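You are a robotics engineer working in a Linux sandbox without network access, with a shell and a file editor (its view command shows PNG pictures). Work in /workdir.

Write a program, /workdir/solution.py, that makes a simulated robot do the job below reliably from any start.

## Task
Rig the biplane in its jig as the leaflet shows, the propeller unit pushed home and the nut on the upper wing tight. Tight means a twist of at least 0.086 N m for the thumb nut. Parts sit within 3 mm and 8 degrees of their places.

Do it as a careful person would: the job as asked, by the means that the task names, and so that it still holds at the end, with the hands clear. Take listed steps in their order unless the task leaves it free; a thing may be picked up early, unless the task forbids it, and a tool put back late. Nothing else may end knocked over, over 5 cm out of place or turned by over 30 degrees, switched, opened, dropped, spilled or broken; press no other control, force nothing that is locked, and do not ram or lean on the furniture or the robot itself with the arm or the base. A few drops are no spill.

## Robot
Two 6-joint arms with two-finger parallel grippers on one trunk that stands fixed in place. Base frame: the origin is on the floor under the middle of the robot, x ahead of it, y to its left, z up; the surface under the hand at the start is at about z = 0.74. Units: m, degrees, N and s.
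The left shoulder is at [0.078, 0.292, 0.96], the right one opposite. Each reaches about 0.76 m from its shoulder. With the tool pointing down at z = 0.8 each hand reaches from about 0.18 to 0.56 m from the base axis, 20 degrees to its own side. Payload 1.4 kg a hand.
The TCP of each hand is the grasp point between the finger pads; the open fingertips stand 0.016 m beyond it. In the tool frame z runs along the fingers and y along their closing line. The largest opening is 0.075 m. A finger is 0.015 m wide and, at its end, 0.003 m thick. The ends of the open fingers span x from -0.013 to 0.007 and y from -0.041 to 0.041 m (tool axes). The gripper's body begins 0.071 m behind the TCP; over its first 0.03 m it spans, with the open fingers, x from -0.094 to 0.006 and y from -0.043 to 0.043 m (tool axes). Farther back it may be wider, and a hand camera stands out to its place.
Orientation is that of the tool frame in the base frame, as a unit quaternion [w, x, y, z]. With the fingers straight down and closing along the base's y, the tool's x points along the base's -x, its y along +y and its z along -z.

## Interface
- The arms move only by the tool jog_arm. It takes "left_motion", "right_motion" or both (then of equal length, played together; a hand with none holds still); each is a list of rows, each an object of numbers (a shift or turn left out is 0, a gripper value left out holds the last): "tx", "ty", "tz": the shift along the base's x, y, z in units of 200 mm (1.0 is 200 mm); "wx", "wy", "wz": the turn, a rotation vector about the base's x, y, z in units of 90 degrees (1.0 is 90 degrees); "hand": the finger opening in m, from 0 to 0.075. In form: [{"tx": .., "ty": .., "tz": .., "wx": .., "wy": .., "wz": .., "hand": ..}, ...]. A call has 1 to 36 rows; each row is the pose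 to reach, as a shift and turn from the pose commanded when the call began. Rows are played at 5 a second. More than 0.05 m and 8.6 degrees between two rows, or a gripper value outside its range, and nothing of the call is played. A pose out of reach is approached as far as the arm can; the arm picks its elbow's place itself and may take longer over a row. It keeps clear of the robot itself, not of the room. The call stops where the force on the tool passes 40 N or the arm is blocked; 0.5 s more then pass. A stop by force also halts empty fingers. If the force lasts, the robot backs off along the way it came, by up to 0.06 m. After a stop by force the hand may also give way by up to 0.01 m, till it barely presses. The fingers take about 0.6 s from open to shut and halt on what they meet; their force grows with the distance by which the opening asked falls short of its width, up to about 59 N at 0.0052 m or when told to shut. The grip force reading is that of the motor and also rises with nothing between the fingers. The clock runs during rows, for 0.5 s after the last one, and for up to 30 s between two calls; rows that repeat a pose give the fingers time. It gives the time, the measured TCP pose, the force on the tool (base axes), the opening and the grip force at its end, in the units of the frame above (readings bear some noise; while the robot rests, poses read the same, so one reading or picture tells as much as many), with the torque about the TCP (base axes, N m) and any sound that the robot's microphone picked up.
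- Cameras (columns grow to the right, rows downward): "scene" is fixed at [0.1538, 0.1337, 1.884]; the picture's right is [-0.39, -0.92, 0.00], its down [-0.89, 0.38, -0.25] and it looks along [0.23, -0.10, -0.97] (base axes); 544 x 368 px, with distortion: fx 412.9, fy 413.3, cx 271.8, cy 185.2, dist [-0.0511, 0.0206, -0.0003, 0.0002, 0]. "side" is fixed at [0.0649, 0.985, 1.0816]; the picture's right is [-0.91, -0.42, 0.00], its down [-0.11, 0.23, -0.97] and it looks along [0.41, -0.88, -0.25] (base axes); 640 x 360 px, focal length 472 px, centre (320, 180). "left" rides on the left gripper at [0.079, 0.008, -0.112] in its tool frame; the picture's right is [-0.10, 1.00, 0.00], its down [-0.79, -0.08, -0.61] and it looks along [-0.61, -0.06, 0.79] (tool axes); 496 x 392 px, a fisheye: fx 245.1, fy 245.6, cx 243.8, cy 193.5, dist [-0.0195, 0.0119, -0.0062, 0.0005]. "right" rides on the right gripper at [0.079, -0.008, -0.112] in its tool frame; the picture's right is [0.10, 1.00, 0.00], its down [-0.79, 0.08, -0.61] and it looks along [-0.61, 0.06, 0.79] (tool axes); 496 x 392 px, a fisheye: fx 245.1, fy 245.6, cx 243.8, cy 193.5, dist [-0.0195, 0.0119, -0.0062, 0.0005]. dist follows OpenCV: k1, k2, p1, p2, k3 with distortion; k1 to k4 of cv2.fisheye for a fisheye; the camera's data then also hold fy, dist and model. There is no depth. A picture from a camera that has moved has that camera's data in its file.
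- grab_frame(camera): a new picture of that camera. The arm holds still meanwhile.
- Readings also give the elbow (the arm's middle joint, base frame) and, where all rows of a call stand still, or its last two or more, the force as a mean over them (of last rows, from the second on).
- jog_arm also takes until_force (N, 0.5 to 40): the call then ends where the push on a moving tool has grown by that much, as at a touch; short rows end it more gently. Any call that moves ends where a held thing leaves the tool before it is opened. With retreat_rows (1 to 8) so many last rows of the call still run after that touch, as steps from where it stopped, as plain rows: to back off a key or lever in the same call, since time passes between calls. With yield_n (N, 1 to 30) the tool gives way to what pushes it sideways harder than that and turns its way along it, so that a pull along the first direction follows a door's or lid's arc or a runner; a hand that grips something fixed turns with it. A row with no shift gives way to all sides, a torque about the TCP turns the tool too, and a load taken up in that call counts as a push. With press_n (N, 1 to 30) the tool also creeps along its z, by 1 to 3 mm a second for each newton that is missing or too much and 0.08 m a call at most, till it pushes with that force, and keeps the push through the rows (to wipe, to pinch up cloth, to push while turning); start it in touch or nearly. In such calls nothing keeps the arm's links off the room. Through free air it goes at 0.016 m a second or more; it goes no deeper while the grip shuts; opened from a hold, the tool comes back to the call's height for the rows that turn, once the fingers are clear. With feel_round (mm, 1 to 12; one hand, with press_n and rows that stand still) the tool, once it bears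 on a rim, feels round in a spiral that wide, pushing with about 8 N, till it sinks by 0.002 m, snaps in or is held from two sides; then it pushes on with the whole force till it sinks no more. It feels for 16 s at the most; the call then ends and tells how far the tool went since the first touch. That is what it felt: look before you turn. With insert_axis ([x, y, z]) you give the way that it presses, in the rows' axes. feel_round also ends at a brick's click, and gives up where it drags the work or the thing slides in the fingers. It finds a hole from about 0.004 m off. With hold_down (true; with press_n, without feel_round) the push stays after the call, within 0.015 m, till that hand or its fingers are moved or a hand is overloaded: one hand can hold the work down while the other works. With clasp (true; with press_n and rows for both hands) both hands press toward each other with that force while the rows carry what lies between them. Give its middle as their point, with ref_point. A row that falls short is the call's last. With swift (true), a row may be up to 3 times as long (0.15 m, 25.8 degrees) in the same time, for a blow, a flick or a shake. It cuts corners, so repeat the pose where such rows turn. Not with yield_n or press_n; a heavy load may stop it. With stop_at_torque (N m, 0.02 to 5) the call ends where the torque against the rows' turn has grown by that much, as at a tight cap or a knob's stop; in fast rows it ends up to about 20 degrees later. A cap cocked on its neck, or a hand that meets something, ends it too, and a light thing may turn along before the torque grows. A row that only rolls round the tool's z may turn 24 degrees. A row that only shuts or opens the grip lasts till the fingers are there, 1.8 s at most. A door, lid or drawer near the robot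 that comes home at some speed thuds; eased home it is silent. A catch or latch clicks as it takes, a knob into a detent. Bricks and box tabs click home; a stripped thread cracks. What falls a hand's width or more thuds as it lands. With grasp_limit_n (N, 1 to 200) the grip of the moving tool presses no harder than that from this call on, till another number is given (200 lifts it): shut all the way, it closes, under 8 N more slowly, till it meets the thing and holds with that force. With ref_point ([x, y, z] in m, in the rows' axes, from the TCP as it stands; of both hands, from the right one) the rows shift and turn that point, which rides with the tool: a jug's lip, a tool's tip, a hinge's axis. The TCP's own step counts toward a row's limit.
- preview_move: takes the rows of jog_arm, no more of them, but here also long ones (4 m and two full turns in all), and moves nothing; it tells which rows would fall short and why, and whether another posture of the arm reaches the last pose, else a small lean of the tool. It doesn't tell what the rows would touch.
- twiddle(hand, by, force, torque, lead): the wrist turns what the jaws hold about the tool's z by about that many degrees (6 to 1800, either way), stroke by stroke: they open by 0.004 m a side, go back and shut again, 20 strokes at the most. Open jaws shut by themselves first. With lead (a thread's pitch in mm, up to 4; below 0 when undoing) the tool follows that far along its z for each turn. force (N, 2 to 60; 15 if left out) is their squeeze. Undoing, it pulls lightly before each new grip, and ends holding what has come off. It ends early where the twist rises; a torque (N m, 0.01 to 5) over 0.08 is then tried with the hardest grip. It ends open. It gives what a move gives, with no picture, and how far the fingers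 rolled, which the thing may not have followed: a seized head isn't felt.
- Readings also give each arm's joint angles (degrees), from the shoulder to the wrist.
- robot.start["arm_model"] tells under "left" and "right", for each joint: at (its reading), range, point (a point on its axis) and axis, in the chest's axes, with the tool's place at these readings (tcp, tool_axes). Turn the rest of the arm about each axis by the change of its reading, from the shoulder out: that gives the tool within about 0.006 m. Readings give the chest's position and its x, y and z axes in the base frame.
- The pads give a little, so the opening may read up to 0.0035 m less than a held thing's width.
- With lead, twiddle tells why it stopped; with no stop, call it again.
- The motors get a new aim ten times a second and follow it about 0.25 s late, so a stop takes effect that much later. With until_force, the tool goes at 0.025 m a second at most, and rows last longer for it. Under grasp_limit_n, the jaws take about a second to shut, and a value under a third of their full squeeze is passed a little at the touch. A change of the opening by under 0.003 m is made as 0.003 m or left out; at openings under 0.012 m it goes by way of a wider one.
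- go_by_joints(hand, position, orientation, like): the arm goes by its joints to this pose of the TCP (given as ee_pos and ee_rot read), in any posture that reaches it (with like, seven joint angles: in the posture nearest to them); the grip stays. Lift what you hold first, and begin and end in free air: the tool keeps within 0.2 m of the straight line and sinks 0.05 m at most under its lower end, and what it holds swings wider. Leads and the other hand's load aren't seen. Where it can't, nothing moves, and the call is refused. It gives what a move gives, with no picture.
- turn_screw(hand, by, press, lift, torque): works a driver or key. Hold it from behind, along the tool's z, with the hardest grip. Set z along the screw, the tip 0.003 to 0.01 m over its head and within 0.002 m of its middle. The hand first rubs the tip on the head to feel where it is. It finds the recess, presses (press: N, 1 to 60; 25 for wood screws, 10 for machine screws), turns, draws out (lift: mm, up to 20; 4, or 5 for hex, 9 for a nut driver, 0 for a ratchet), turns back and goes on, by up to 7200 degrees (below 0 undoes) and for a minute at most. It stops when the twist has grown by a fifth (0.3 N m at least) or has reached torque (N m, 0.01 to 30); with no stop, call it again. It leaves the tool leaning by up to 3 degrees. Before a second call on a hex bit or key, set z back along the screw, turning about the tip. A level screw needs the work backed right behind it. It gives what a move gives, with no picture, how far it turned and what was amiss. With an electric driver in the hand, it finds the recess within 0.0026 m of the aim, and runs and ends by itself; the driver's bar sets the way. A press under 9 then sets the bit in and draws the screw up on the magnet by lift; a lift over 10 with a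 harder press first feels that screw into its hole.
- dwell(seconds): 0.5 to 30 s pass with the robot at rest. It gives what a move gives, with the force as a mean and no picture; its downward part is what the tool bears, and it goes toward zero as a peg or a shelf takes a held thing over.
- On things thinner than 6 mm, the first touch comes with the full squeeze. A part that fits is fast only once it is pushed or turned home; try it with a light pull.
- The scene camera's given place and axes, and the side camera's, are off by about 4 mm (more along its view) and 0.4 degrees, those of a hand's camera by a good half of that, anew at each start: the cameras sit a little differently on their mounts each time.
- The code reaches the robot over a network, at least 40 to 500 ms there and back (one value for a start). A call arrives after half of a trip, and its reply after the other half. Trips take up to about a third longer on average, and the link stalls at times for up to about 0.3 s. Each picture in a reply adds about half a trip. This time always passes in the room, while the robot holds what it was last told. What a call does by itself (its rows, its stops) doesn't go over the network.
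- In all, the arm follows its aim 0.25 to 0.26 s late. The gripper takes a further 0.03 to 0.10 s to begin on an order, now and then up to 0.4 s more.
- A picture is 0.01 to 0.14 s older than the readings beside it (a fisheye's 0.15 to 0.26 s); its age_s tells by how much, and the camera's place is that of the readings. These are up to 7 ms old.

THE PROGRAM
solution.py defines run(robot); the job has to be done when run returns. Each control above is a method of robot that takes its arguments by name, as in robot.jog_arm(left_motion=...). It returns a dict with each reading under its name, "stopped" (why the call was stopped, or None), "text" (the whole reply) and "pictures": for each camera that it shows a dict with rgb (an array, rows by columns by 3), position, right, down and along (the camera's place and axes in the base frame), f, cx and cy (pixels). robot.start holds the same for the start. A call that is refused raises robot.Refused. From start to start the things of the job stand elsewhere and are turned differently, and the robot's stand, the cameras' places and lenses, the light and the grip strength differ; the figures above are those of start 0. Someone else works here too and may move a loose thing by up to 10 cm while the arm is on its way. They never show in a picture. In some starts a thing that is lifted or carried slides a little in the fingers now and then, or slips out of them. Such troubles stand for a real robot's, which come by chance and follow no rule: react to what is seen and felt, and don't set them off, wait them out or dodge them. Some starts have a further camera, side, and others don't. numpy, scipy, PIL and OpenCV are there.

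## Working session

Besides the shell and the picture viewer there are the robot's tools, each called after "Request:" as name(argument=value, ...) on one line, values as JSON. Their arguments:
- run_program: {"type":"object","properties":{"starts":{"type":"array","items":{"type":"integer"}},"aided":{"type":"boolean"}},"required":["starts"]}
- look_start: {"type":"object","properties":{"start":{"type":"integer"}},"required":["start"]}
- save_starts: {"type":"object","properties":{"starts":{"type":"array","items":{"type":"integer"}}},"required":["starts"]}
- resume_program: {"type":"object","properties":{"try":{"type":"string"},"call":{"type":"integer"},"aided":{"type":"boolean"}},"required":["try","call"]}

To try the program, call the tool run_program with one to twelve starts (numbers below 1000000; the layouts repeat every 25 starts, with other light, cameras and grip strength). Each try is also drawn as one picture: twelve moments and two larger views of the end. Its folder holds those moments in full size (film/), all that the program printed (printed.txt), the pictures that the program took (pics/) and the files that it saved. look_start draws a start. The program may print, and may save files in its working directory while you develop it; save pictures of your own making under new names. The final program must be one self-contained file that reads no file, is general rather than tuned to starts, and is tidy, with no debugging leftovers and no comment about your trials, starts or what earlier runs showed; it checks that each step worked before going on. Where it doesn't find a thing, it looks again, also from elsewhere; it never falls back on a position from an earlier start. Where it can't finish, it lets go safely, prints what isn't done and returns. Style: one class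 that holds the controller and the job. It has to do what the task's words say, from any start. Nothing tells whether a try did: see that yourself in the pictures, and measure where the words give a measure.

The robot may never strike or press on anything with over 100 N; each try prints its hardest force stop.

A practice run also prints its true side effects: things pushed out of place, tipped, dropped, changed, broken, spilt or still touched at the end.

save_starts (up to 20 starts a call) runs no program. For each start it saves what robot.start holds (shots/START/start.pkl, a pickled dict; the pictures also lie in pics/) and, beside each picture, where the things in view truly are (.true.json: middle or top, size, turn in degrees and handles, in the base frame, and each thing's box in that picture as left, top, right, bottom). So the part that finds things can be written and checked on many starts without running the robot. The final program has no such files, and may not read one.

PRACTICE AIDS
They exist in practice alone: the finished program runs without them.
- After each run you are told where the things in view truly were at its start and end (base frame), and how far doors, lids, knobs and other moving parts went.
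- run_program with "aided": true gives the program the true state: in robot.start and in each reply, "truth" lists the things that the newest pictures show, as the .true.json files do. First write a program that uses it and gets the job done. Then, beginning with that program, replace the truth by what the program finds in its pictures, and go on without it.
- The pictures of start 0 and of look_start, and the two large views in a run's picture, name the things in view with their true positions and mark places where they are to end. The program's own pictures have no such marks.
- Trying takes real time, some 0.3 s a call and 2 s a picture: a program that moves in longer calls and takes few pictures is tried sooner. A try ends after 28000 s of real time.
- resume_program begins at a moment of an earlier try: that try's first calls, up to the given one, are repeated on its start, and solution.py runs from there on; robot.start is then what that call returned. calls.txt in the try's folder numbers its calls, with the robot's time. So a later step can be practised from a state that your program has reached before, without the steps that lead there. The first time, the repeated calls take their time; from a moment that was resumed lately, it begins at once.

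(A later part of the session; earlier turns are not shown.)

View /workdir/runs/022_start9/film.png

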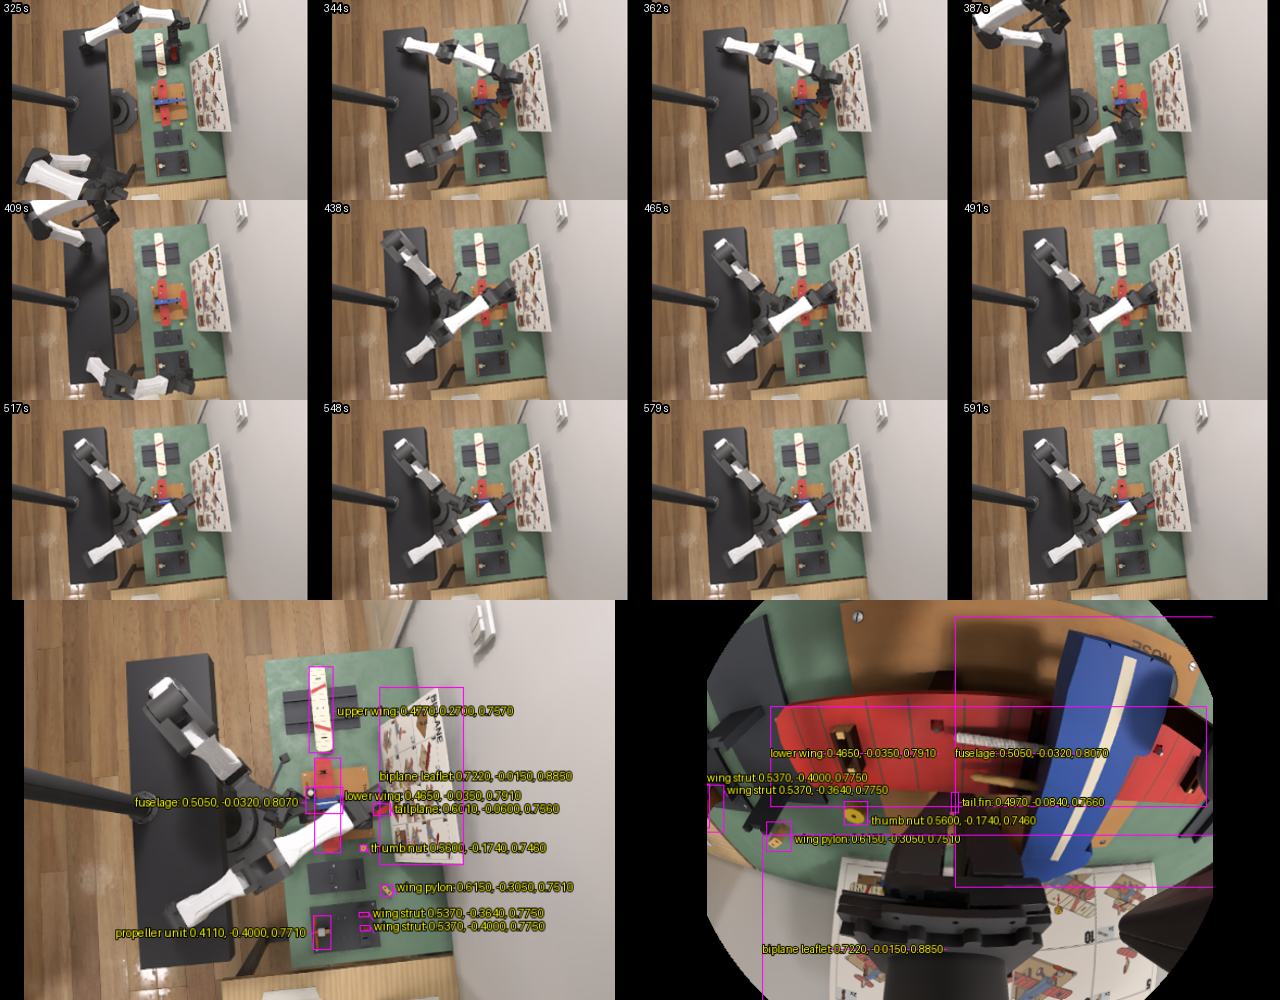

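```bash
cd /workdir; ls; wc -l src/*.py; cat build.py; cat /tmp/x1.py
```

```text
build.py
fit.json
lib
pics
resume.txt
runs
shots
solution.py
src
start0
tools
v
   184 src/a_geometry.py
   259 src/b_models.py
   246 src/c_vision.py
    64 src/d_kit.py
   360 src/e_sense.py
   182 src/f_move.py
   387 src/g_hold.py
   176 src/h_job.py
   146 src/z_dev.py
  2004 total
import glob,sys
src=''.join(open(f).read() for f in sorted(glob.glob('/workdir/src/[a-x]_*.py')))
open('/workdir/lib/core.py','w').write(src)
if len(sys.argv)>1 and sys.argv[1]=='final': open('/workdir/solution.py','w').write(src)
else: open('/workdir/solution.py','w').write(src+open('/workdir/src/z_dev.py').read()+(open(sys.argv[1]).read() if len(sys.argv)>1 else ''))


class Trial(Dev):
    def insert(self, hand):
        if self.arms[hand].load == "propeller":
            self.look_twice()
            raise RuntimeError("stop")
        return super().insert(hand)

    def trial(self, resumed):
        for hand in HANDS:
            if self.arms[hand].load:
                self.fit_in(hand)
        for name in PARTS:
            if name not in self.fitted:
                self.mount(name)
```

```bash
cd /workdir; cat src/g_hold.py
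```

```text
    # ---- fine moves

    def slide(self, hand, goal, pace=0.3, opening=None):
        """Takes the tool to a pose in a straight line."""
        start = self.where(hand + " tool")
        way = difference(goal, start)
        shares = np.linspace(0, 1, int(norm(way[:3]) / 0.01) + 2)[1:]
        path = self.reach(hand, shifted(np.tile(start, (len(shares), 1, 1)), shares[:, None] * way))
        return self.glide(hand, np.clip(path, JOINT_LOW, JOINT_HIGH), pace, opening)

    def nudge(self, hand, step):
        """Moves joints a little, each by a short pulse beyond its friction, and learns how strong that has to be."""
        arm, ways = self.arms[hand], np.sign(step)
        before, side = arm.q, ((ways > 0).astype(int), np.arange(6))
        self.send(hand, [before + ways * arm.pulses[side] + step / PULSE_GAIN, before + step + arm.bias])
        moved = (arm.q - before) * ways
        change = 0.4 * (np.abs(step) - moved) / PULSE_GAIN + 0.15 * DEG * (moved < 0.04 * DEG)
        arm.pulses[side] = np.clip(arm.pulses[side] + np.abs(ways) * change, 0.5 * PULSE, 1.7 * PULSE)

    def correct(self, hand, goal, weights, tolerance, joints=range(6)):
        """Nudges the joints that promise most, unless the tool is at a pose already.  The weights rate a motion about the origin."""
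        arm, frames = self.arms[hand], self.frames(hand)
        miss = weights @ lever(-frames[6, :3, 3]) @ difference(goal, frames[6])
        if norm(miss) < tolerance:
            return True
        slopes, choices = weights @ screws(frames), []
        sizes = (slopes**2).sum(0)
        for used in np.array(list(itertools.product(*((0, 1) if j in joints else (0,) for j in range(6))))[1:]):
            part = slopes * used
            step = np.linalg.solve(part.T @ part + np.diag(0.03 * sizes + 1e-7), part.T @ miss)
            choices.append((norm(miss - slopes @ step)**2 + sizes @ (used * SCATTER**2 + 0.03 * step**2), step))
        step = min(choices, key=lambda choice: choice[0])[1]
        if np.abs(step).max() > 0.9 * DEG or step[1]:
            self.glide(hand, [arm.q + step], 0.3)
        else:
            self.nudge(hand, step)
        return False

    def settle(self, hand, goal, tolerance):
        """Takes the tool to a pose in a straight line and corrects what is left."""
        self.slide(hand, goal)
        weights = np.diag([1, 1, 1, 0.03, 0.03, 0.03]) @ lever(goal[:3, 3])
        return any(self.correct(hand, goal, weights, tolerance) for _ in range(5))

    # ---- choosing grips

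    def grips(self, name, u):
        """Ways to hold a part, made from numbers between -1 and 1: the tool's poses in the part's frame, and what speaks against them."""
        sites = PARTS[name].sites
        centre, spread, yaw, count, width, slant, cost = (np.array(column, float)[pick(u[:, 0], len(sites))] for column in zip(*sites))
        centre, depth, tilt = (centre + u[:, 1:4] * spread) * MM, 4.5 + 8.5 * u[:, 4], u[:, 5] * slant
        aligned = turned(Z, (yaw + 360 * pick(u[:, 6], count) / count) * DEG) @ turned(Y, np.pi * (1 + 0.8 * u[:, 7]))
        turn, axis = turned(Y, tilt * DEG) @ aligned, aligned[:, :3, 1]
        tool = pose(centre) @ turn @ pose(np.c_[2 - 0.15 * depth + 3 * u[:, 8], 0 * depth, -depth] * MM)
        tip = depth + np.abs((turn[:, :3, 2] * axis).sum(1)) * width / 2
        cost = cost + 0.5 * (u[:, 1:4]**2 * (spread > 0)).sum(1) + (tilt / 9)**2 + (np.maximum(tip - 7, 0) / 4)**2 + 0.5 * u[:, 8]**2
        return Bag(tool=tool, centre=centre, axis=axis, width=width * MM, cost=np.where(tip < 13.5, cost, np.inf))

    def graspable(self, name, grips):
        """Which grips touch their part with the pads alone, with the jaws shut on it or open."""
        good = np.ones(len(grips.tool), bool)
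        for piece in self.pieces:
            margin = 0.3 * piece.shape.spacing
            for extra in (margin + 0.8 * MM, 0.009)[:1 + abs(piece.jaw)] if piece.link == 6 else ():
                places = grips.tool[good] @ pose(np.multiply.outer(piece.jaw * (grips.width[good] / 2 + extra), Y))
                good[good] = ~touches(self.shapes[name], apply(places, piece.shape.skin), margin).any(1)
        return good

    def rate(self, hand, tools, widths, end):
        """What speaks against having the tool at these poses at one end of a carry; 100 or more where it can't be done."""
        q, backed, risen = (self.reach(hand, t) for t in (tools, tools @ pose(-0.03 * Z), pose(end.rise) @ tools))
        room, widths = np.minimum(joint_room(q), np.minimum(joint_room(backed), joint_room(risen)) + 2 * DEG), np.minimum(widths + 0.016, OPEN)
        cost, free = (np.clip(12 - room / DEG, 0, 14) / 7)**2 + 1.5 * (1 + tools[:, 2, 2]) + 3, room > 2 * DEG
        free[free] = self.fits(hand, q[free], end.terrain, 1 * MM, widths[free], False, 0.5 * MM)
        free[free] = self.fits(hand, backed[free], end.terrain, 2.5 * MM, widths[free], False)
        cost += 100 * ~free
        for margin, floor in ((3 * MM, 1.7 * MM), (6 * MM, 3 * MM)):
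            free[free] = self.fits(hand, q[free], end.terrain, margin, widths[free], False, floor)
            cost -= 1.5 * free
        return cost

    def carries(self, name, start, end):
        """Searches, for each pair of poses at the two ends of a carry, the best hand and grip; all found, the best first."""
        shape, (axis, count, flips), pairs = self.shapes[name], PARTS[name].symmetry, max(len(start.places), len(end.places))
        u, found = self.rng.uniform(-1, 1, (20000, 19)), None
        for spread in (0.3, 0.2, 0.12, 0.06, 0):
            c = self.grips(name, u)
            c.u, c.hand, c.pair, c.twin = u, pick(u[:, 9], 2), pick(u[:, 10], pairs), turned(axis, 2 * np.pi * pick(u[:, 11], count) / count)
            if flips:
                flipped = turned(X, np.pi * pick(u[:, 12], 2) * (abs(self.where(name)[2, 2]) < 0.9))
                c.twin = pose(shape.middle) @ c.twin @ flipped @ pose(-shape.middle)
            for key, side, tilt in (("start", start, u[:, 13:16]), ("end", end, u[:, 16:19])):
                places = side.places[c.pair % len(side.places)] @ (c.twin if key == "end" else np.eye(4))
                askew = shifted(places @ pose(c.centre), np.c_[0 * tilt, tilt**3 * side.slack * DEG]) @ pose(-c.centre)
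                if key == "end":
                    askew[:, 2, 3] += apply(places, shape.corners)[..., 2].min(1) - apply(askew, shape.corners)[..., 2].min(1)
                vars(c)[key], c.cost = askew, c.cost + 3 * (tilt**6).sum(1) * (side.slack > 0)
            for h, hand in enumerate(HANDS):
                for key in ("start", "end"):
                    k = np.flatnonzero((c.hand == h) & np.isfinite(c.cost))
                    tools = vars(c)[key][k] @ c.tool[k]
                    c.cost[k[(joint_room(self.reach(hand, tools)) < 0) | (tools[:, 2, 2] > 0.3)]] = np.inf
            c = subset(c, np.flatnonzero(np.isfinite(c.cost))[:1500])
            c = subset(c, self.graspable(name, c))
            for h, hand in enumerate(HANDS):
                k = c.hand == h
                c.cost[k] += self.rate(hand, c.start[k] @ c.tool[k], c.width[k], start) + self.rate(hand, c.end[k] @ c.tool[k], c.width[k], end)
            found = c if found is None else Bag(**{key: np.concatenate([value, vars(found)[key]]) for key, value in vars(c).items()})
            found = subset(found, np.argsort(found.cost))
            u = self.rng.uniform(-1, 1, (6000, 19))
            if len(found.cost):
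                elite = found.u[np.argsort(found.cost + self.rng.uniform(0, 20 * spread, len(found.cost)))[:80]]
                mutants = np.clip(self.rng.choice(elite, len(u)) + spread * self.rng.normal(size=u.shape) * self.rng.random((len(u), 1)) * 1.5, -1, 1)
                u = np.where(self.rng.random(u.shape) < 0.05 + 0.5 * (np.arange(19) == 10), u, mutants)
        return subset(found, found.cost < 100)

    def spots(self, name, terrain):
        """Free places where a part can be put down for a while."""
        n, shape, part = 4000, self.shapes[name], PARTS[name]
        if part.holder == "tray":
            sockets = [strut for strut in ("left strut", "right strut") if strut not in self.fitted and strut != name]
            return np.array([self.seat_of(strut) for strut in sockets]).reshape(-1, 4, 4)
        if part.holder == "rack":
            places = self.where("rack") @ pose(self.rng.uniform((-8, -8, 14.8), (15, 8, 14.8), (8, 3)) * MM, self.rng.normal(size=(8, 1)) * 5 * DEG * Z)
            return places[:8 * (name == "tailplane")]
        standing = upright(part.ups[0])
        points = apply(standing, shape.skin)
        feet = points[points[:, 2] < points[:, 2].min() + 1.2 * MM]
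        spots = self.rng.uniform((-0.14, -0.45, 0), (0.2, 0.3, 0), (n, 3)) - points[:, 2].min() * Z
        places = self.where("jig") @ pose(spots, self.rng.uniform(-np.pi, np.pi, (n, 1)) * Z)
        soles, level = apply(places, feet), self.where("bench")[2, 3]
        around = np.stack([height_at(terrain, soles + 0.007 * step) for step in (X, -X, Y, -Y)], -1) - level
        on_bench = apply(inverse(self.where("bench")), soles)[..., 0].min(1) > self.shapes["bench"].corners[:, 0].min() + 0.014
        good = on_bench & (np.ptp(around, axis=2).max(1) < 1.5 * MM) & (around.min((1, 2)) > -2 * MM) & (around.max((1, 2)) < 6.5 * MM)
        places, lift = places[good], around[good].max((1, 2))
        places[:, 2, 3] += lift
        body = apply(places, points)
        clear = (np.maximum(body[..., 2] - 2 * MM, (level + lift + 1.5 * MM)[:, None]) > height_at(terrain, body, 0.014)).all(1)
        return (places[clear] @ standing)[:60]

    def seat_of(self, name):
        on = SEATS[name].on
        return (self.where(on) if on in self.fitted + ["jig"] else self.seat_of(on)) @ pose(SEATS[name].at)

    def in_the_way(self, name, of):
        """Whether a part lies where another is to go."""
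        points, there = apply(self.where(name), self.shapes[name].skin), apply(self.seat_of(of), self.shapes[of].skin)
        gaps, nearest = cKDTree(there[:, :2]).query(points[:, :2])
        return ((gaps < 0.03) & (points[:, 2] > there[nearest, 2] - 0.022)).any()

    def plan(self, name, early=False):
        """Chooses a carry that takes a part to its seat or else to a spot from where that can be done.

        Early, it reckons with the parts that are to be fitted before this one."""
        part, seat, goal = PARTS[name], SEATS[name], self.seat_of(name)
        first = [other for other in list(PARTS)[:list(PARTS).index(name)] if other not in self.fitted and early]
        seated = [(self.shapes[other], self.seat_of(other)) for other in first]
        now, later = self.terrain(name), self.terrain(name, *first, extra=seated)

        def end(places, terrain, slack=part.slack, rise=0.025 * Z):
            return Bag(places=places.reshape(-1, 4, 4), terrain=terrain, slack=slack, rise=rise)

        last, choices = end(goal, later, seat.slack, -goal[:3, :3] @ seat.way * (seat.depth + 0.012)), []
        if not any(self.in_the_way(name, other) for other in first):
            direct = self.carries(name, end(self.where(name), later), last)
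            choices += [Bag(**vars(subset(direct, 0)), total=direct.cost[0], spot=False)] if len(direct.cost) else []
        spots = self.spots(name, self.terrain(name, extra=seated)) if not choices or choices[0].total > 7 else []
        if len(spots):
            onward = 40 + 3 * norm(rotvec(spots @ inverse(goal)))
            ups = self.carries(name, end(spots, later), last)
            np.minimum.at(onward, ups.pair, ups.cost)
            good = np.flatnonzero(onward < onward.min() + 4)
            downs = self.carries(name, end(self.where(name), now), end(spots[good], now))
            if not len(downs.cost):
                good, downs = np.arange(len(spots)), self.carries(name, end(self.where(name), now), end(spots, now))
            totals = 0.6 * downs.cost + onward[good[downs.pair]] + 2
            choices += [Bag(**vars(subset(downs, totals.argmin())), total=totals.min(), spot=True)] if len(totals) else []
        return min(choices, key=lambda choice: choice.total, default=None)

    # ---- holding

    def take(self, name, carry):
        """Grips a part and lifts it.  Gives whether it is in the hand."""
        hand = HANDS[carry.hand]
        arm, grip = self.arms[hand], inverse(self.where(name)) @ carry.start @ carry.tool
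        arm.opening = min(carry.width + 0.016, OPEN)
        if not self.travel(hand, self.reach(hand, self.where(name) @ grip @ pose(-0.03 * Z))):
            return False
        for back, tolerance in ((0.016, 2 * MM), (0, 1.2 * MM)):
            if not self.sees(self.look(hand), name):
                self.withdraw(hand)
                return False
            self.settle(hand, self.where(name) @ grip @ pose(-back * Z), tolerance)
        self.look(hand)
        self.send(hand, [arm.command] * 7, 0, grasp_limit_n=SQUEEZE)
        if not max(carry.width - 0.006, 0.0003) < arm.width < carry.width + 0.004:
            self.withdraw(hand, min(carry.width + 0.016, OPEN))
            self.loosen(name, six(3, 5))
            return False
        tool = self.where(hand + " tool")
        held = inverse(tool) @ self.where(name)
        centre, askew = apply(held, carry.centre), np.cross(held[:3, :3] @ carry.axis, carry.tool[:3, :3].T @ carry.axis)
        self.put(name, tool @ pose(centre * (X + Z), askew) @ pose(-centre) @ held @ inverse(carry.twin), six((1, 1, 1), (2, 2, 2)), hand + " tool")
        end = inverse(self.where("jig") if carry.spot else self.seat_of(name)) @ carry.end @ inverse(carry.twin)
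        arm.load, arm.grip = name, Bag(width=arm.width, open=min(carry.width + 0.016, OPEN), end=end)
        self.lift(hand)
        return self.sees(self.look(hand), name)

    def withdraw(self, hand, opening=None):
        """Opens the jaws, if asked to, and draws the hand back along its fingers."""
        if opening:
            self.send(hand, [self.arms[hand].q + self.arms[hand].bias] * 3, opening)
        self.slide(hand, self.where(hand + " tool") @ pose(-0.03 * Z))

    def tool_for(self, hand, place):
        """The pose of the tool that has the part which it holds at a pose."""
        return place @ inverse(self.where(self.arms[hand].load)) @ self.where(hand + " tool")

    def let_go(self, hand, sigmas):
        """Opens the jaws and draws back from the part, which may settle by so much."""
        arm = self.arms[hand]
        name, arm.load = arm.load, None
        self.put(name, self.where(name), sigmas)
        self.withdraw(hand, arm.grip.open)

    def put_down(self, hand):
        """Stands the part in a hand on the spot that was planned for it."""
        name, place = self.arms[hand].load, self.where("jig") @ self.arms[hand].grip.end
        if not self.travel(hand, self.reach(hand, pose(0.025 * Z) @ self.tool_for(hand, place))):
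            return False
        self.look(hand)
        self.settle(hand, self.tool_for(hand, pose(0.5 * MM * Z) @ place), 1.5 * MM)
        self.let_go(hand, six(2, 2 + PARTS[name].slack / 3))
        self.look(hand)
        return True

    # ---- pushing

    def levers(self, hand, point, way):
        """How far a point that rides with a hand goes some way with each joint."""
        return way @ (lever(point) @ screws(self.frames(hand)))[:3]

    def relax(self, hand):
        self.send(hand, [self.arms[hand].q + self.arms[hand].bias])

    def swing(self, hand, point, drop, force):
        """Lowers a point by the shoulder alone till it has sunk so far or is met with a force."""
        arm = self.arms[hand]
        start, levers, lead = arm.q, self.levers(hand, point, -Z), arm.band[1]
        while levers @ (arm.q - start) < drop and start[1] + lead - arm.q[1] < arm.band[1] + 0.8 * DEG + force * levers[1] / STIFFNESS[1]:
            if not self.send(hand, [start + arm.bias + np.eye(6)[1] * (lead + step * DEG) for step in (0.1, 0.2, 0.3, 0.3)]):
                break
            lead += 0.3 * DEG
            log("  swing lead %.2f" % (lead / DEG), (arm.q - start) / DEG, "sunk %.2f" % (levers @ (arm.q - start) / MM))

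    def push(self, hand, point, force, shake=0):
        """Pushes at a point with a force, while the turret and the wrist tremble if asked to, and keeps pushing."""
        arm, levers = self.arms[hand], self.levers(hand, point, unit(force))
        goal = arm.q + arm.bias + norm(force) * levers / STIFFNESS + np.eye(6)[1] * arm.band * np.clip(levers / 0.2, -1, 1)
        beats = np.sign(np.sin(np.outer(np.arange(24) + 0.5, [np.pi, 0, 0, np.pi / 2, np.pi, np.pi / 3])))
        trembles = shake * beats * PULSE * np.minimum(np.linspace(0.8, 2.5, 24), 1.3)[:, None]
        self.send(hand, list(np.linspace(arm.command, goal, 5)[1:]) + list(goal + trembles)[:24 * (shake > 0)] + [goal])

    def guard(self, hand, name):
        """Holds shut fingers just over the plane, so that it can't tip when a part is pushed in, with their camera on the seat."""
        n, seat, other, terrain = 40000, SEATS[name], OTHER[hand], self.terrain()
        pivot, *corners = seat.seesaw
        spots, leans = self.rng.uniform(*corners, (n, 3)), np.c_[self.rng.uniform(-75, 75, (n, 2)), np.zeros(n)] * DEG
        tools = pose(turn=leans) @ turned(Z, self.rng.uniform(-np.pi, np.pi, n)) @ turned(Y, np.pi)
        tips = apply(tools, FINGERTIP)
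        tools[:, :3, 3] = spots - tips[np.arange(n), tips[..., 2].argmin(1)] + 1.3 * MM * Z
        places = self.where(seat.on) @ tools
        q, above, high = (self.reach(hand, pose(lift * Z) @ places) for lift in (0, 0.003, 0.025))
        k = np.flatnonzero((np.minimum(joint_room(q), joint_room(high)) > 5 * DEG) & (norm(leans) < 78 * DEG))
        k = k[self.fits(hand, above[k], terrain, 5 * MM, 0, floor=2 * MM)]
        self.arms[hand].opening = 0
        for postures, other_q in ((q, None), (high, None), (q, self.reach(other, self.aim(other, 0)))):
            k = k[self.apart(hand, postures[k], 0.018, other_q)]
        ratios = norm(seat.at - pivot) / norm(spots[k] - pivot)
        twists = screws(self.frames(hand, q[k]))
        levers = twists[:, 2] + np.cross(twists[:, 3:].swapaxes(1, 2), apply(self.where(seat.on), spots[k])[:, None])[..., 2]
        gives = ratios * (1.3 * MM + 4 * ratios * (levers**2 / STIFFNESS).sum(1))
        firm = np.argsort(gives * self.rng.uniform(1, 2.5, len(k)))[:40]
        costs = self.doubts_from(hand, q[k[firm]], self.mouth(name), [name], seat.on) + 0.12 * gives[firm]
        log("guard", len(k), np.sort(costs)[:3] / MM, gives[firm][np.argsort(costs)][:3] / MM)
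        best = next((i for i in k[firm][np.argsort(costs)][:4] if self.travel(hand, high[i])), None)
        if best is None:
            return False
        for lift in (0.008, 0):
            self.look(hand)
            self.settle(hand, pose(lift * Z) @ self.where(seat.on) @ tools[best], 1.2 * MM + lift)
        log("guarding at", spots[best] / MM, "lean", leans[best] / DEG, mmdeg(difference(self.where(hand + " tool"), self.where(seat.on) @ tools[best])))
        return True

    def lift(self, hand):
        self.slide(hand, pose(0.025 * Z) @ self.where(hand + " tool"))

    # ---- fitting

    def aim(self, hand, lift):
        """The pose of the tool that has the part which it holds so far before its seat."""
        arm = self.arms[hand]
        return self.tool_for(hand, self.seat_of(arm.load) @ pose(-lift * SEATS[arm.load].way) @ arm.grip.end)

    def mouth(self, name):
        seat = SEATS[name]
        return apply(self.seat_of(name), seat.keys.mean(0) - seat.depth * seat.way)

    def gaps(self, name):
        """How far each of a part's key points is from its place, in the seat's axes."""
        return apply(inverse(self.seat_of(name)) @ self.where(name), SEATS[name].keys) - SEATS[name].keys

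    def height(self, name):
        return -self.gaps(name).mean(0) @ SEATS[name].way

    def is_within(self, name, height):
        """Whether a part is in line with its seat and at most so far short of it."""
        gaps, way = self.gaps(name), SEATS[name].way
        return norm(np.cross(gaps, way)).max() < 2 * MM and -1.5 * MM < self.height(name) < height

    def look_twice(self):
        return [self.look(hand) for hand in HANDS]

    def line_up(self, hand, tolerance):
        """Nudges a part, under both cameras, to where the shoulder's swing alone takes it into its seat's mouth."""
        name = self.arms[hand].load
        seat = SEATS[name]
        for attempt in range(24):
            self.look_twice()
            frames = self.frames(hand)
            way, keys = self.seat_of(name)[:3, :3] @ seat.way, apply(self.where(name), seat.keys)
            moves, swing = np.array([lever(key)[:3] for key in keys]), screws(frames)[:, 1]
            sink = way @ moves.mean(0)
            swing = swing / (sink @ swing)
            aside = np.vstack((np.eye(3) - np.outer(way, way)) @ moves) / np.sqrt(len(keys))
            weights = np.vstack([aside, 0.012 * np.eye(6)[3:]]) @ (np.eye(6) - np.outer(swing, sink))
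            goal, hover = self.aim(hand, seat.depth), self.height(name) - seat.depth
            self.show(name, "miss %.2f" % (norm(weights @ lever(-frames[6, :3, 3]) @ difference(goal, frames[6])) / MM))
            if not 1 * MM < hover < 6 * MM:
                self.slide(hand, shifted(goal, lever(goal[:3, 3]) @ swing * -3 * MM))
            elif self.correct(hand, goal, weights, tolerance * (1 + attempt / 12), (0, 2, 3, 4, 5)):
                return True
        return False

    def watch(self, hand, name):
        """Brings a hand's camera to where it sees a part meet its seat."""
        self.arms[hand].opening = OPEN
        return any(self.view(hand, self.mouth(name), [name], reference=SEATS[name].on, distances=(far, far + 0.1)) for far in (0.12, 0.22, 0.32))

    def work_in(self, hand, force):
        """Shakes the part in a hand while pushing it toward its seat."""
        name = self.arms[hand].load
        self.push(hand, apply(self.where(name), SEATS[name].keys.mean(0)), force * self.seat_of(name)[:3, :3] @ SEATS[name].way, 1)
        self.relax(hand)
        self.look_twice()
        self.show(name, "shaken")

    def insert(self, hand):
        """Takes the part in a hand into its seat.  Gives whether it got there."""
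        name = self.arms[hand].load
        seat = SEATS[name]
        inside = seat.depth - 2 * MM
        for attempt in range(6):
            if attempt:
                self.slide(hand, self.aim(hand, seat.depth + 0.007))
            if not self.line_up(hand, 0.35 * MM):
                return False
            self.swing(hand, self.mouth(name), self.height(name) - inside + 0.5 * MM, 1)
            self.relax(hand)
            self.look_twice()
            self.show(name, "swung")
            if not self.is_within(name, inside):
                self.work_in(hand, 1.5)
            if self.is_within(name, inside):
                break
        else:
            return False
        for force in (0, 2, 3, 4):
            if self.is_within(name, 0.8 * MM):
                break
            if force:
                self.work_in(hand, force)
            self.slide(hand, self.aim(hand, -0.5 * MM))
            self.look_twice()
            self.show(name, "lowered")
        return self.is_within(name, 0.8 * MM)
```

```bash
cd /workdir; cat src/h_job.py src/d_kit.py
```

```text
    # ---- taking stock

    def lay_out(self, origin):
        """Expects the fixtures and the parts in their holders as they belong round a jig at this pose."""
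        for name, (_, place, shift, turn) in FIXTURES.items():
            self.put(name, origin @ pose(np.array(place) * MM), six((shift, shift, 0.1), (0.02, 0.02, turn)))
        for name, part in PARTS.items():
            if part.holder:
                self.put(name, self.where(part.holder) @ pose(np.array(part.home) * MM), six((5, 5, 0.3), (1, 1, 2)))

    def find_bench(self):
        """Finds the bench and its fixtures in the scene camera's picture."""
        shot, cell = self.shoot("scene"), 0.004
        floor = np.stack(np.meshgrid(np.arange(0, 1.1, cell), np.arange(-1, 1, cell), [TABLE], indexing="ij"), -1)[:, :, 0]
        pixels = project(shot.lens, apply(inverse(self.where("scene")), floor)).astype(np.float32)
        above = chroma(tone(cv2.remap(shot.image, pixels, None, cv2.INTER_LINEAR, borderMode=cv2.BORDER_REPLICATE))).astype(np.float32)
        patch = np.stack(np.meshgrid(np.arange(-0.2, 0.2, cell), np.arange(-0.52, 0.54, cell), [0], indexing="ij"), -1)[:, :, 0]
        results = []
        for turn in np.arange(-20, 21, 2) * DEG:
            self.lay_out(turned(Z, turn))
            hit = cast(self.bodies()[0][:len(self.present)], pose((0, 0, 6)), unit(patch.reshape(-1, 3) - 6 * Z))
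            colours = np.where(np.isnan(hit.colour), PAINTS["birch"], hit.colour).reshape(patch.shape)
            _, merit, _, (j, i) = cv2.minMaxLoc(cv2.matchTemplate(above, chroma(tone(colours)).astype(np.float32), cv2.TM_CCOEFF_NORMED))
            results.append((merit, turn, floor[i, j] - patch[0, 0]))
        _, turn, place = max(results, key=lambda result: result[0])
        self.lay_out(pose(place, turn * Z))
        self.balance(shot)
        self.forget("leaflet")
        for name in sorted(self.present, key=lambda name: name != "bench"):
            self.fit(shot, [name], 0.3)
        self.balance(shot)
        self.find_leaflet(shot)
        gauge = self.slopes("jig")[[0, 1, 5]]
        gain = self.covariance @ gauge.T @ np.linalg.inv(gauge @ self.covariance @ gauge.T)
        self.covariance = self.covariance - 0.9999 * gain @ gauge @ self.covariance
        return shot

    def find_leaflet(self, shot):
        """Finds the leaflet, which stands somewhere behind the jig, by the bench that it hides."""
        self.forget("leaflet")
        hit = self.render(shot, 3)
        usable = (hit.body == self.present.index("bench")) & ~hit.vague
        hidden = np.where(mismatch(hit.seen, tone(hit.colour)) > 1.5, 1.0, -1.0) * usable
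        places = self.where("jig") @ pose(self.rng.uniform((0.18, -0.25, 0), (0.33, 0.25, 0), (3000, 3)), self.rng.normal(size=(3000, 1)) * 3 * DEG * Z)
        outlines = project(shot.lens, apply(inverse(self.where("scene")) @ places, self.shapes["leaflet"].corners)) / 3
        merits = []
        for corners in outlines:
            covered = cv2.fillConvexPoly(np.zeros(hit.grid, np.float32), cv2.convexHull(np.int32(16 * corners)), 1, shift=4)
            merits.append(covered.ravel() @ hidden)
        self.put("leaflet", places[np.argmax(merits)], six((6, 6, 0.1), (0.3, 0.3, 2)))
        self.fit(shot, ["leaflet"])

    def take_stock(self):
        """Finds all things and learns the arms' errors from a few views of the fixtures."""
        for hand in HANDS:
            self.resume(hand, PARKED * [np.sign(self.arms[hand].base[1, 3]), 1, 1, 1, 1, 1])
        shot = self.find_bench()
        for name, part in PARTS.items():
            if not part.holder:
                self.search(shot, name)
        for hand in HANDS:
            self.find_fingers(self.look(hand))
        for hand, fixtures in (("left", ("jig", "rack", "jig", "rack")), ("right", ("jig", "tray", "stand", "tray"))):
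            for name, far in zip(fixtures, (0.32, 0.28, 0.24, 0.22)):
                if self.view(hand, self.middle(name), [name, hand + " tool"], distances=(far, far + 0.06)):
                    self.look(hand)
            self.park(hand)

    # ---- the job

    def nearer(self, point):
        """The hands, the one first whose shoulder is nearer to a point."""
        return sorted(HANDS, key=lambda hand: norm(self.arms[hand].base[:3, 3] - point))

    def inspect(self, name):
        """Has a close look at where a part is believed to be.  Gives whether it is there."""
        for _ in range(3):
            target = self.middle(name)
            hand = next((hand for hand in self.nearer(target) if self.park(OTHER[hand]) and self.view(hand, target, [name], distances=(0.15, 0.28))), None)
            if hand is None:
                return self.sees(self.look("scene"), name)
            shot = self.look(hand)
            if not self.sees(shot, name):
                if not self.search(shot, name, target):
                    return False
            elif self.doubt(name) < 1.5 * MM:
                return True
        return self.sees(self.look(hand), name)

    def find(self, name):
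        """Makes sure where a loose part lies, looking all over the bench if need be."""
        if name in self.present and self.inspect(name):
            return
        self.forget(name)
        for hand in HANDS:
            self.park(hand)
        if self.search(self.look("scene"), name) and self.inspect(name):
            return
        for y, x in itertools.product((0, -0.2, 0.2, -0.38, 0.38), (-0.06, 0.16)):
            self.forget(name)
            target = apply(self.where("jig"), (x, y, 0))
            hand = self.nearer(target)[0]
            if self.park(OTHER[hand]) and self.view(hand, target, [hand + " tool"], distances=(0.25, 0.35)):
                if self.search(self.look(hand), name) and self.inspect(name):
                    return
        raise RuntimeError(f"the {name} wasn't found")

    def is_home(self, name):
        return norm(self.gaps(name)).max() < 1.6 * MM and norm(rotvec(inverse(self.seat_of(name)) @ self.where(name))) < 5 * DEG

    def fit_in(self, hand):
        """Takes the part in a hand to its seat, with the other hand's help, and lets go.  Gives whether it is home."""
        name, other = self.arms[hand].load, OTHER[hand]
        seat = SEATS[name]
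        if not self.travel(hand, self.reach(hand, self.aim(hand, seat.depth + 0.012))):
            raise RuntimeError(f"there is no way to the seat of the {name}")
        self.look(hand)
        holding = seat.seesaw is not None and self.guard(other, name)
        if not holding:
            self.watch(other, name)
        self.checkpoint("ready " + name)
        if not self.insert(hand):
            raise RuntimeError(f"the {name} didn't go in")
        self.checkpoint("inserted " + name)
        self.let_go(hand, six(1, 1.5))
        if holding:
            self.lift(other)
        self.look_twice()
        self.show(name, "released")
        if not self.is_home(name):
            raise RuntimeError(f"the {name} isn't home")
        self.fitted.append(name)
        self.put(name, self.where(name), six(0.2, 0.3), seat.on)
        self.checkpoint("fitted " + name)
        return True

    def mount(self, name):
        """Fits a part, by way of other places if it can't be gripped for that where it lies."""
        for _ in range(7):
            self.find(name)
            carry = self.plan(name)
            if carry is None:
                raise RuntimeError(f"the {name} can't be gripped where it lies")
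            hand = HANDS[carry.hand]
            if not self.park(OTHER[hand]) or not self.take(name, carry):
                continue
            self.checkpoint("taken " + name)
            if carry.spot:
                self.put_down(hand)
                continue
            if self.fit_in(hand):
                return
        raise RuntimeError(f"the {name} couldn't be fitted")

    def make_room(self):
        """Moves the loose parts that would be in the way later on, or out of reach."""
        for name in (name for name, part in PARTS.items() if not part.holder):
            for _ in range(4):
                self.find(name)
                carry = self.plan(name, early=True)
                if carry is None or not carry.spot:
                    break
                if self.park(HANDS[1 - carry.hand]) and self.take(name, carry):
                    self.put_down(HANDS[carry.hand])

    def work(self):
        self.take_stock()
        self.checkpoint("stock")
        self.make_room()
        self.checkpoint("room")
        for name in PARTS:
            self.mount(name)


def run(robot):
    Rigger(robot).work()
# --------------------------------------------------------------------- kit

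# Where the things are laid out, in mm from the jig, and how loosely (mm, degrees).
FIXTURES = dict(
    jig=(jig, (0, 0, 0), 8, 1), bench=(bench, (0, 0, 0), 8, 1), rack=(rack, (-70, 305, 0), 8, 1), stand=(stand, (13, -215, 0), 8, 1),
    tray=(tray, (72, -365, 0), 8, 1), leaflet=(leaflet, (245, -20, 0), 25, 3))


def site(centre, spread, yaw, width, slant=0, cost=0, count=2):
    """Where a part can be gripped (mm), the closing line's angle from y, and how far it may slant about y (degrees)."""
    return centre, spread, yaw, count, width, slant, cost


def part(model, paint, ups, sites, symmetry=(Z, 1, False), slack=0, holder=None, home=None):
    """A part: the ways it lies, its grips, its symmetry (axis, count, whether it flips), the tilt that it shrugs off, its holder."""
    return Bag(model=model, paint=paint, ups=ups, sites=sites, symmetry=symmetry, slack=slack, holder=holder, home=home)


def seat(on, at, depth, keys, way=-Z, slack=0, seesaw=None):
    """A part's seat: on what and where it is, how deep the way in goes, the points that have to meet their mates (mm), the
    tilt that it bears and, if a push there tips the plane, the pivot and two corners of the patch that then rises."""
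    return Bag(on=on, at=np.array(at) * MM, depth=depth * MM, keys=np.array(keys) * MM, way=way, slack=slack,
               seesaw=seesaw and np.array(seesaw) * MM)


WING_SITES = [site((0, 0, 2), (0, 85, 0), 90, 52, 12)]
STRUT_SITES = [site((0, 0, 42), (3, 0, 12), 0, 3)]
PARTS = {
    "lower wing": part(lower_wing, "red", [Z, -Z], WING_SITES, holder="rack", home=(0, 0, 14.8)),
    "fuselage": part(fuselage, "blue", [(-0.26, 0, 0.97), (-0.17, 0, 0.98), Z, (0, 0.94, 0.3), (0, -0.94, 0.3)],
                     [site((-5, 0, 18), (40, 0, 6), 0, 26)] * 3 + [site((97, 0, 18), (22, 0, 3), 0, 15.6, cost=2)], slack=12),
    "tailplane": part(tailplane, "red", [Z, -Z], [site((0.5, 0, 1.5), (0, 32, 0), 90, 37.5, 18)], holder="rack", home=(162, 0, 14.8)),
    "fin": part(fin, "cream", [Y, -Y], [site((4, 0, 35), (7, 0, 9), 0, 3)], holder="tray", home=(0, -36, 5)),
    "propeller": part(propeller, "orange", [Z, -Z], [site((-11, 0, 1), (5, 0, 5), 0, 21)], (X, 2, False), 12),
    "pylon": part(pylon, "birch", [Z, Y, X], [site((0, 0, 11), (10, 0, 7), 0, 12), site((0, 0, 11), (0, 3, 7), 90, 34, cost=1)], (Z, 2, True), 14),
    "left strut": part(strut, "walnut", [Y], STRUT_SITES, (Z, 2, False), holder="tray", home=(0, 36, 5)),
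    "right strut": part(strut, "walnut", [Y], STRUT_SITES, (Z, 2, False), holder="tray", home=(0, 0, 5)),
    "upper wing": part(upper_wing, "cream", [Z, -Z], WING_SITES, holder="rack", home=(82, 0, 14.8)),
    "nut": part(nut, "yellow", [Z, Y], [site((0, 0, 6.5), (0, 0, 4.5), 0, 19, count=120)], (Z, 120, True), 25),
}
TAIL_SEESAW = [(80, 0, 10), (-48, -3, 28), (38, 3, 28)]
SEATS = {
    "lower wing": seat("jig", (0, 0, 44.8), 7.8, [(-12, -55, 0), (-12, 55, 0)]),
    "fuselage": seat("lower wing", (0, 0, 4), 5, [(-26, 0, -5), (60, 0, 5)]),
    "tailplane": seat("fuselage", (115.7, 0, 24.3), 3.8, [(-13, 0, 0), (13, 0, 0)], slack=3, seesaw=TAIL_SEESAW),
    "fin": seat("fuselage", (115.7, 0, 15.3), 12, [(-6, 0, 0), (6, 0, 0)], seesaw=TAIL_SEESAW),
    "propeller": seat("fuselage", (-57.5, 0, 13), 12.8, [(12.8, -6, 0), (12.8, 6, 0)], X),
    "pylon": seat("fuselage", (-3.6, 0, 28), 35.5, [(-9, 0, 0), (9, 0, 0)]),
    "left strut": seat("lower wing", (-2, 96, -1), 12, [(-7, 0, 0), (7, 0, 0)], seesaw=[(0, 60, 0), (-16, -130, 4), (16, -25, 4)]),
    "right strut": seat("lower wing", (-2, -96, -1), 12, [(-7, 0, 0), (7, 0, 0)], seesaw=[(0, -60, 0), (-16, 25, 4), (16, 70, 4)]),
    "upper wing": seat("fuselage", (-3.6, 0, 50), 13.5, [(-9, 0, 0), (9, 0, 0), (0, -60, 0), (0, 60, 0)]),
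    "nut": seat("fuselage", (-12.4, 0, 54), 9.5, [(0, 0, 0)]),
}
TABLE, OPEN, SQUEEZE = 0.74, 0.075, 30
PARKED = np.array([25, -25, 30, 80, 0, 0]) * DEG
DRIFT = np.array([0.08, 0.08, 0.1, 0.2, 0.2, 0.2]) * DEG


def mismatch(seen, expected):
    """How badly tones seen fit tones expected, allowing for light and shade."""
    miss = seen - expected
    return (norm(chroma(miss)) / (0.13 + 0.22 * norm(chroma(expected))))**2 + (miss.mean(-1) / 0.55)**2
```

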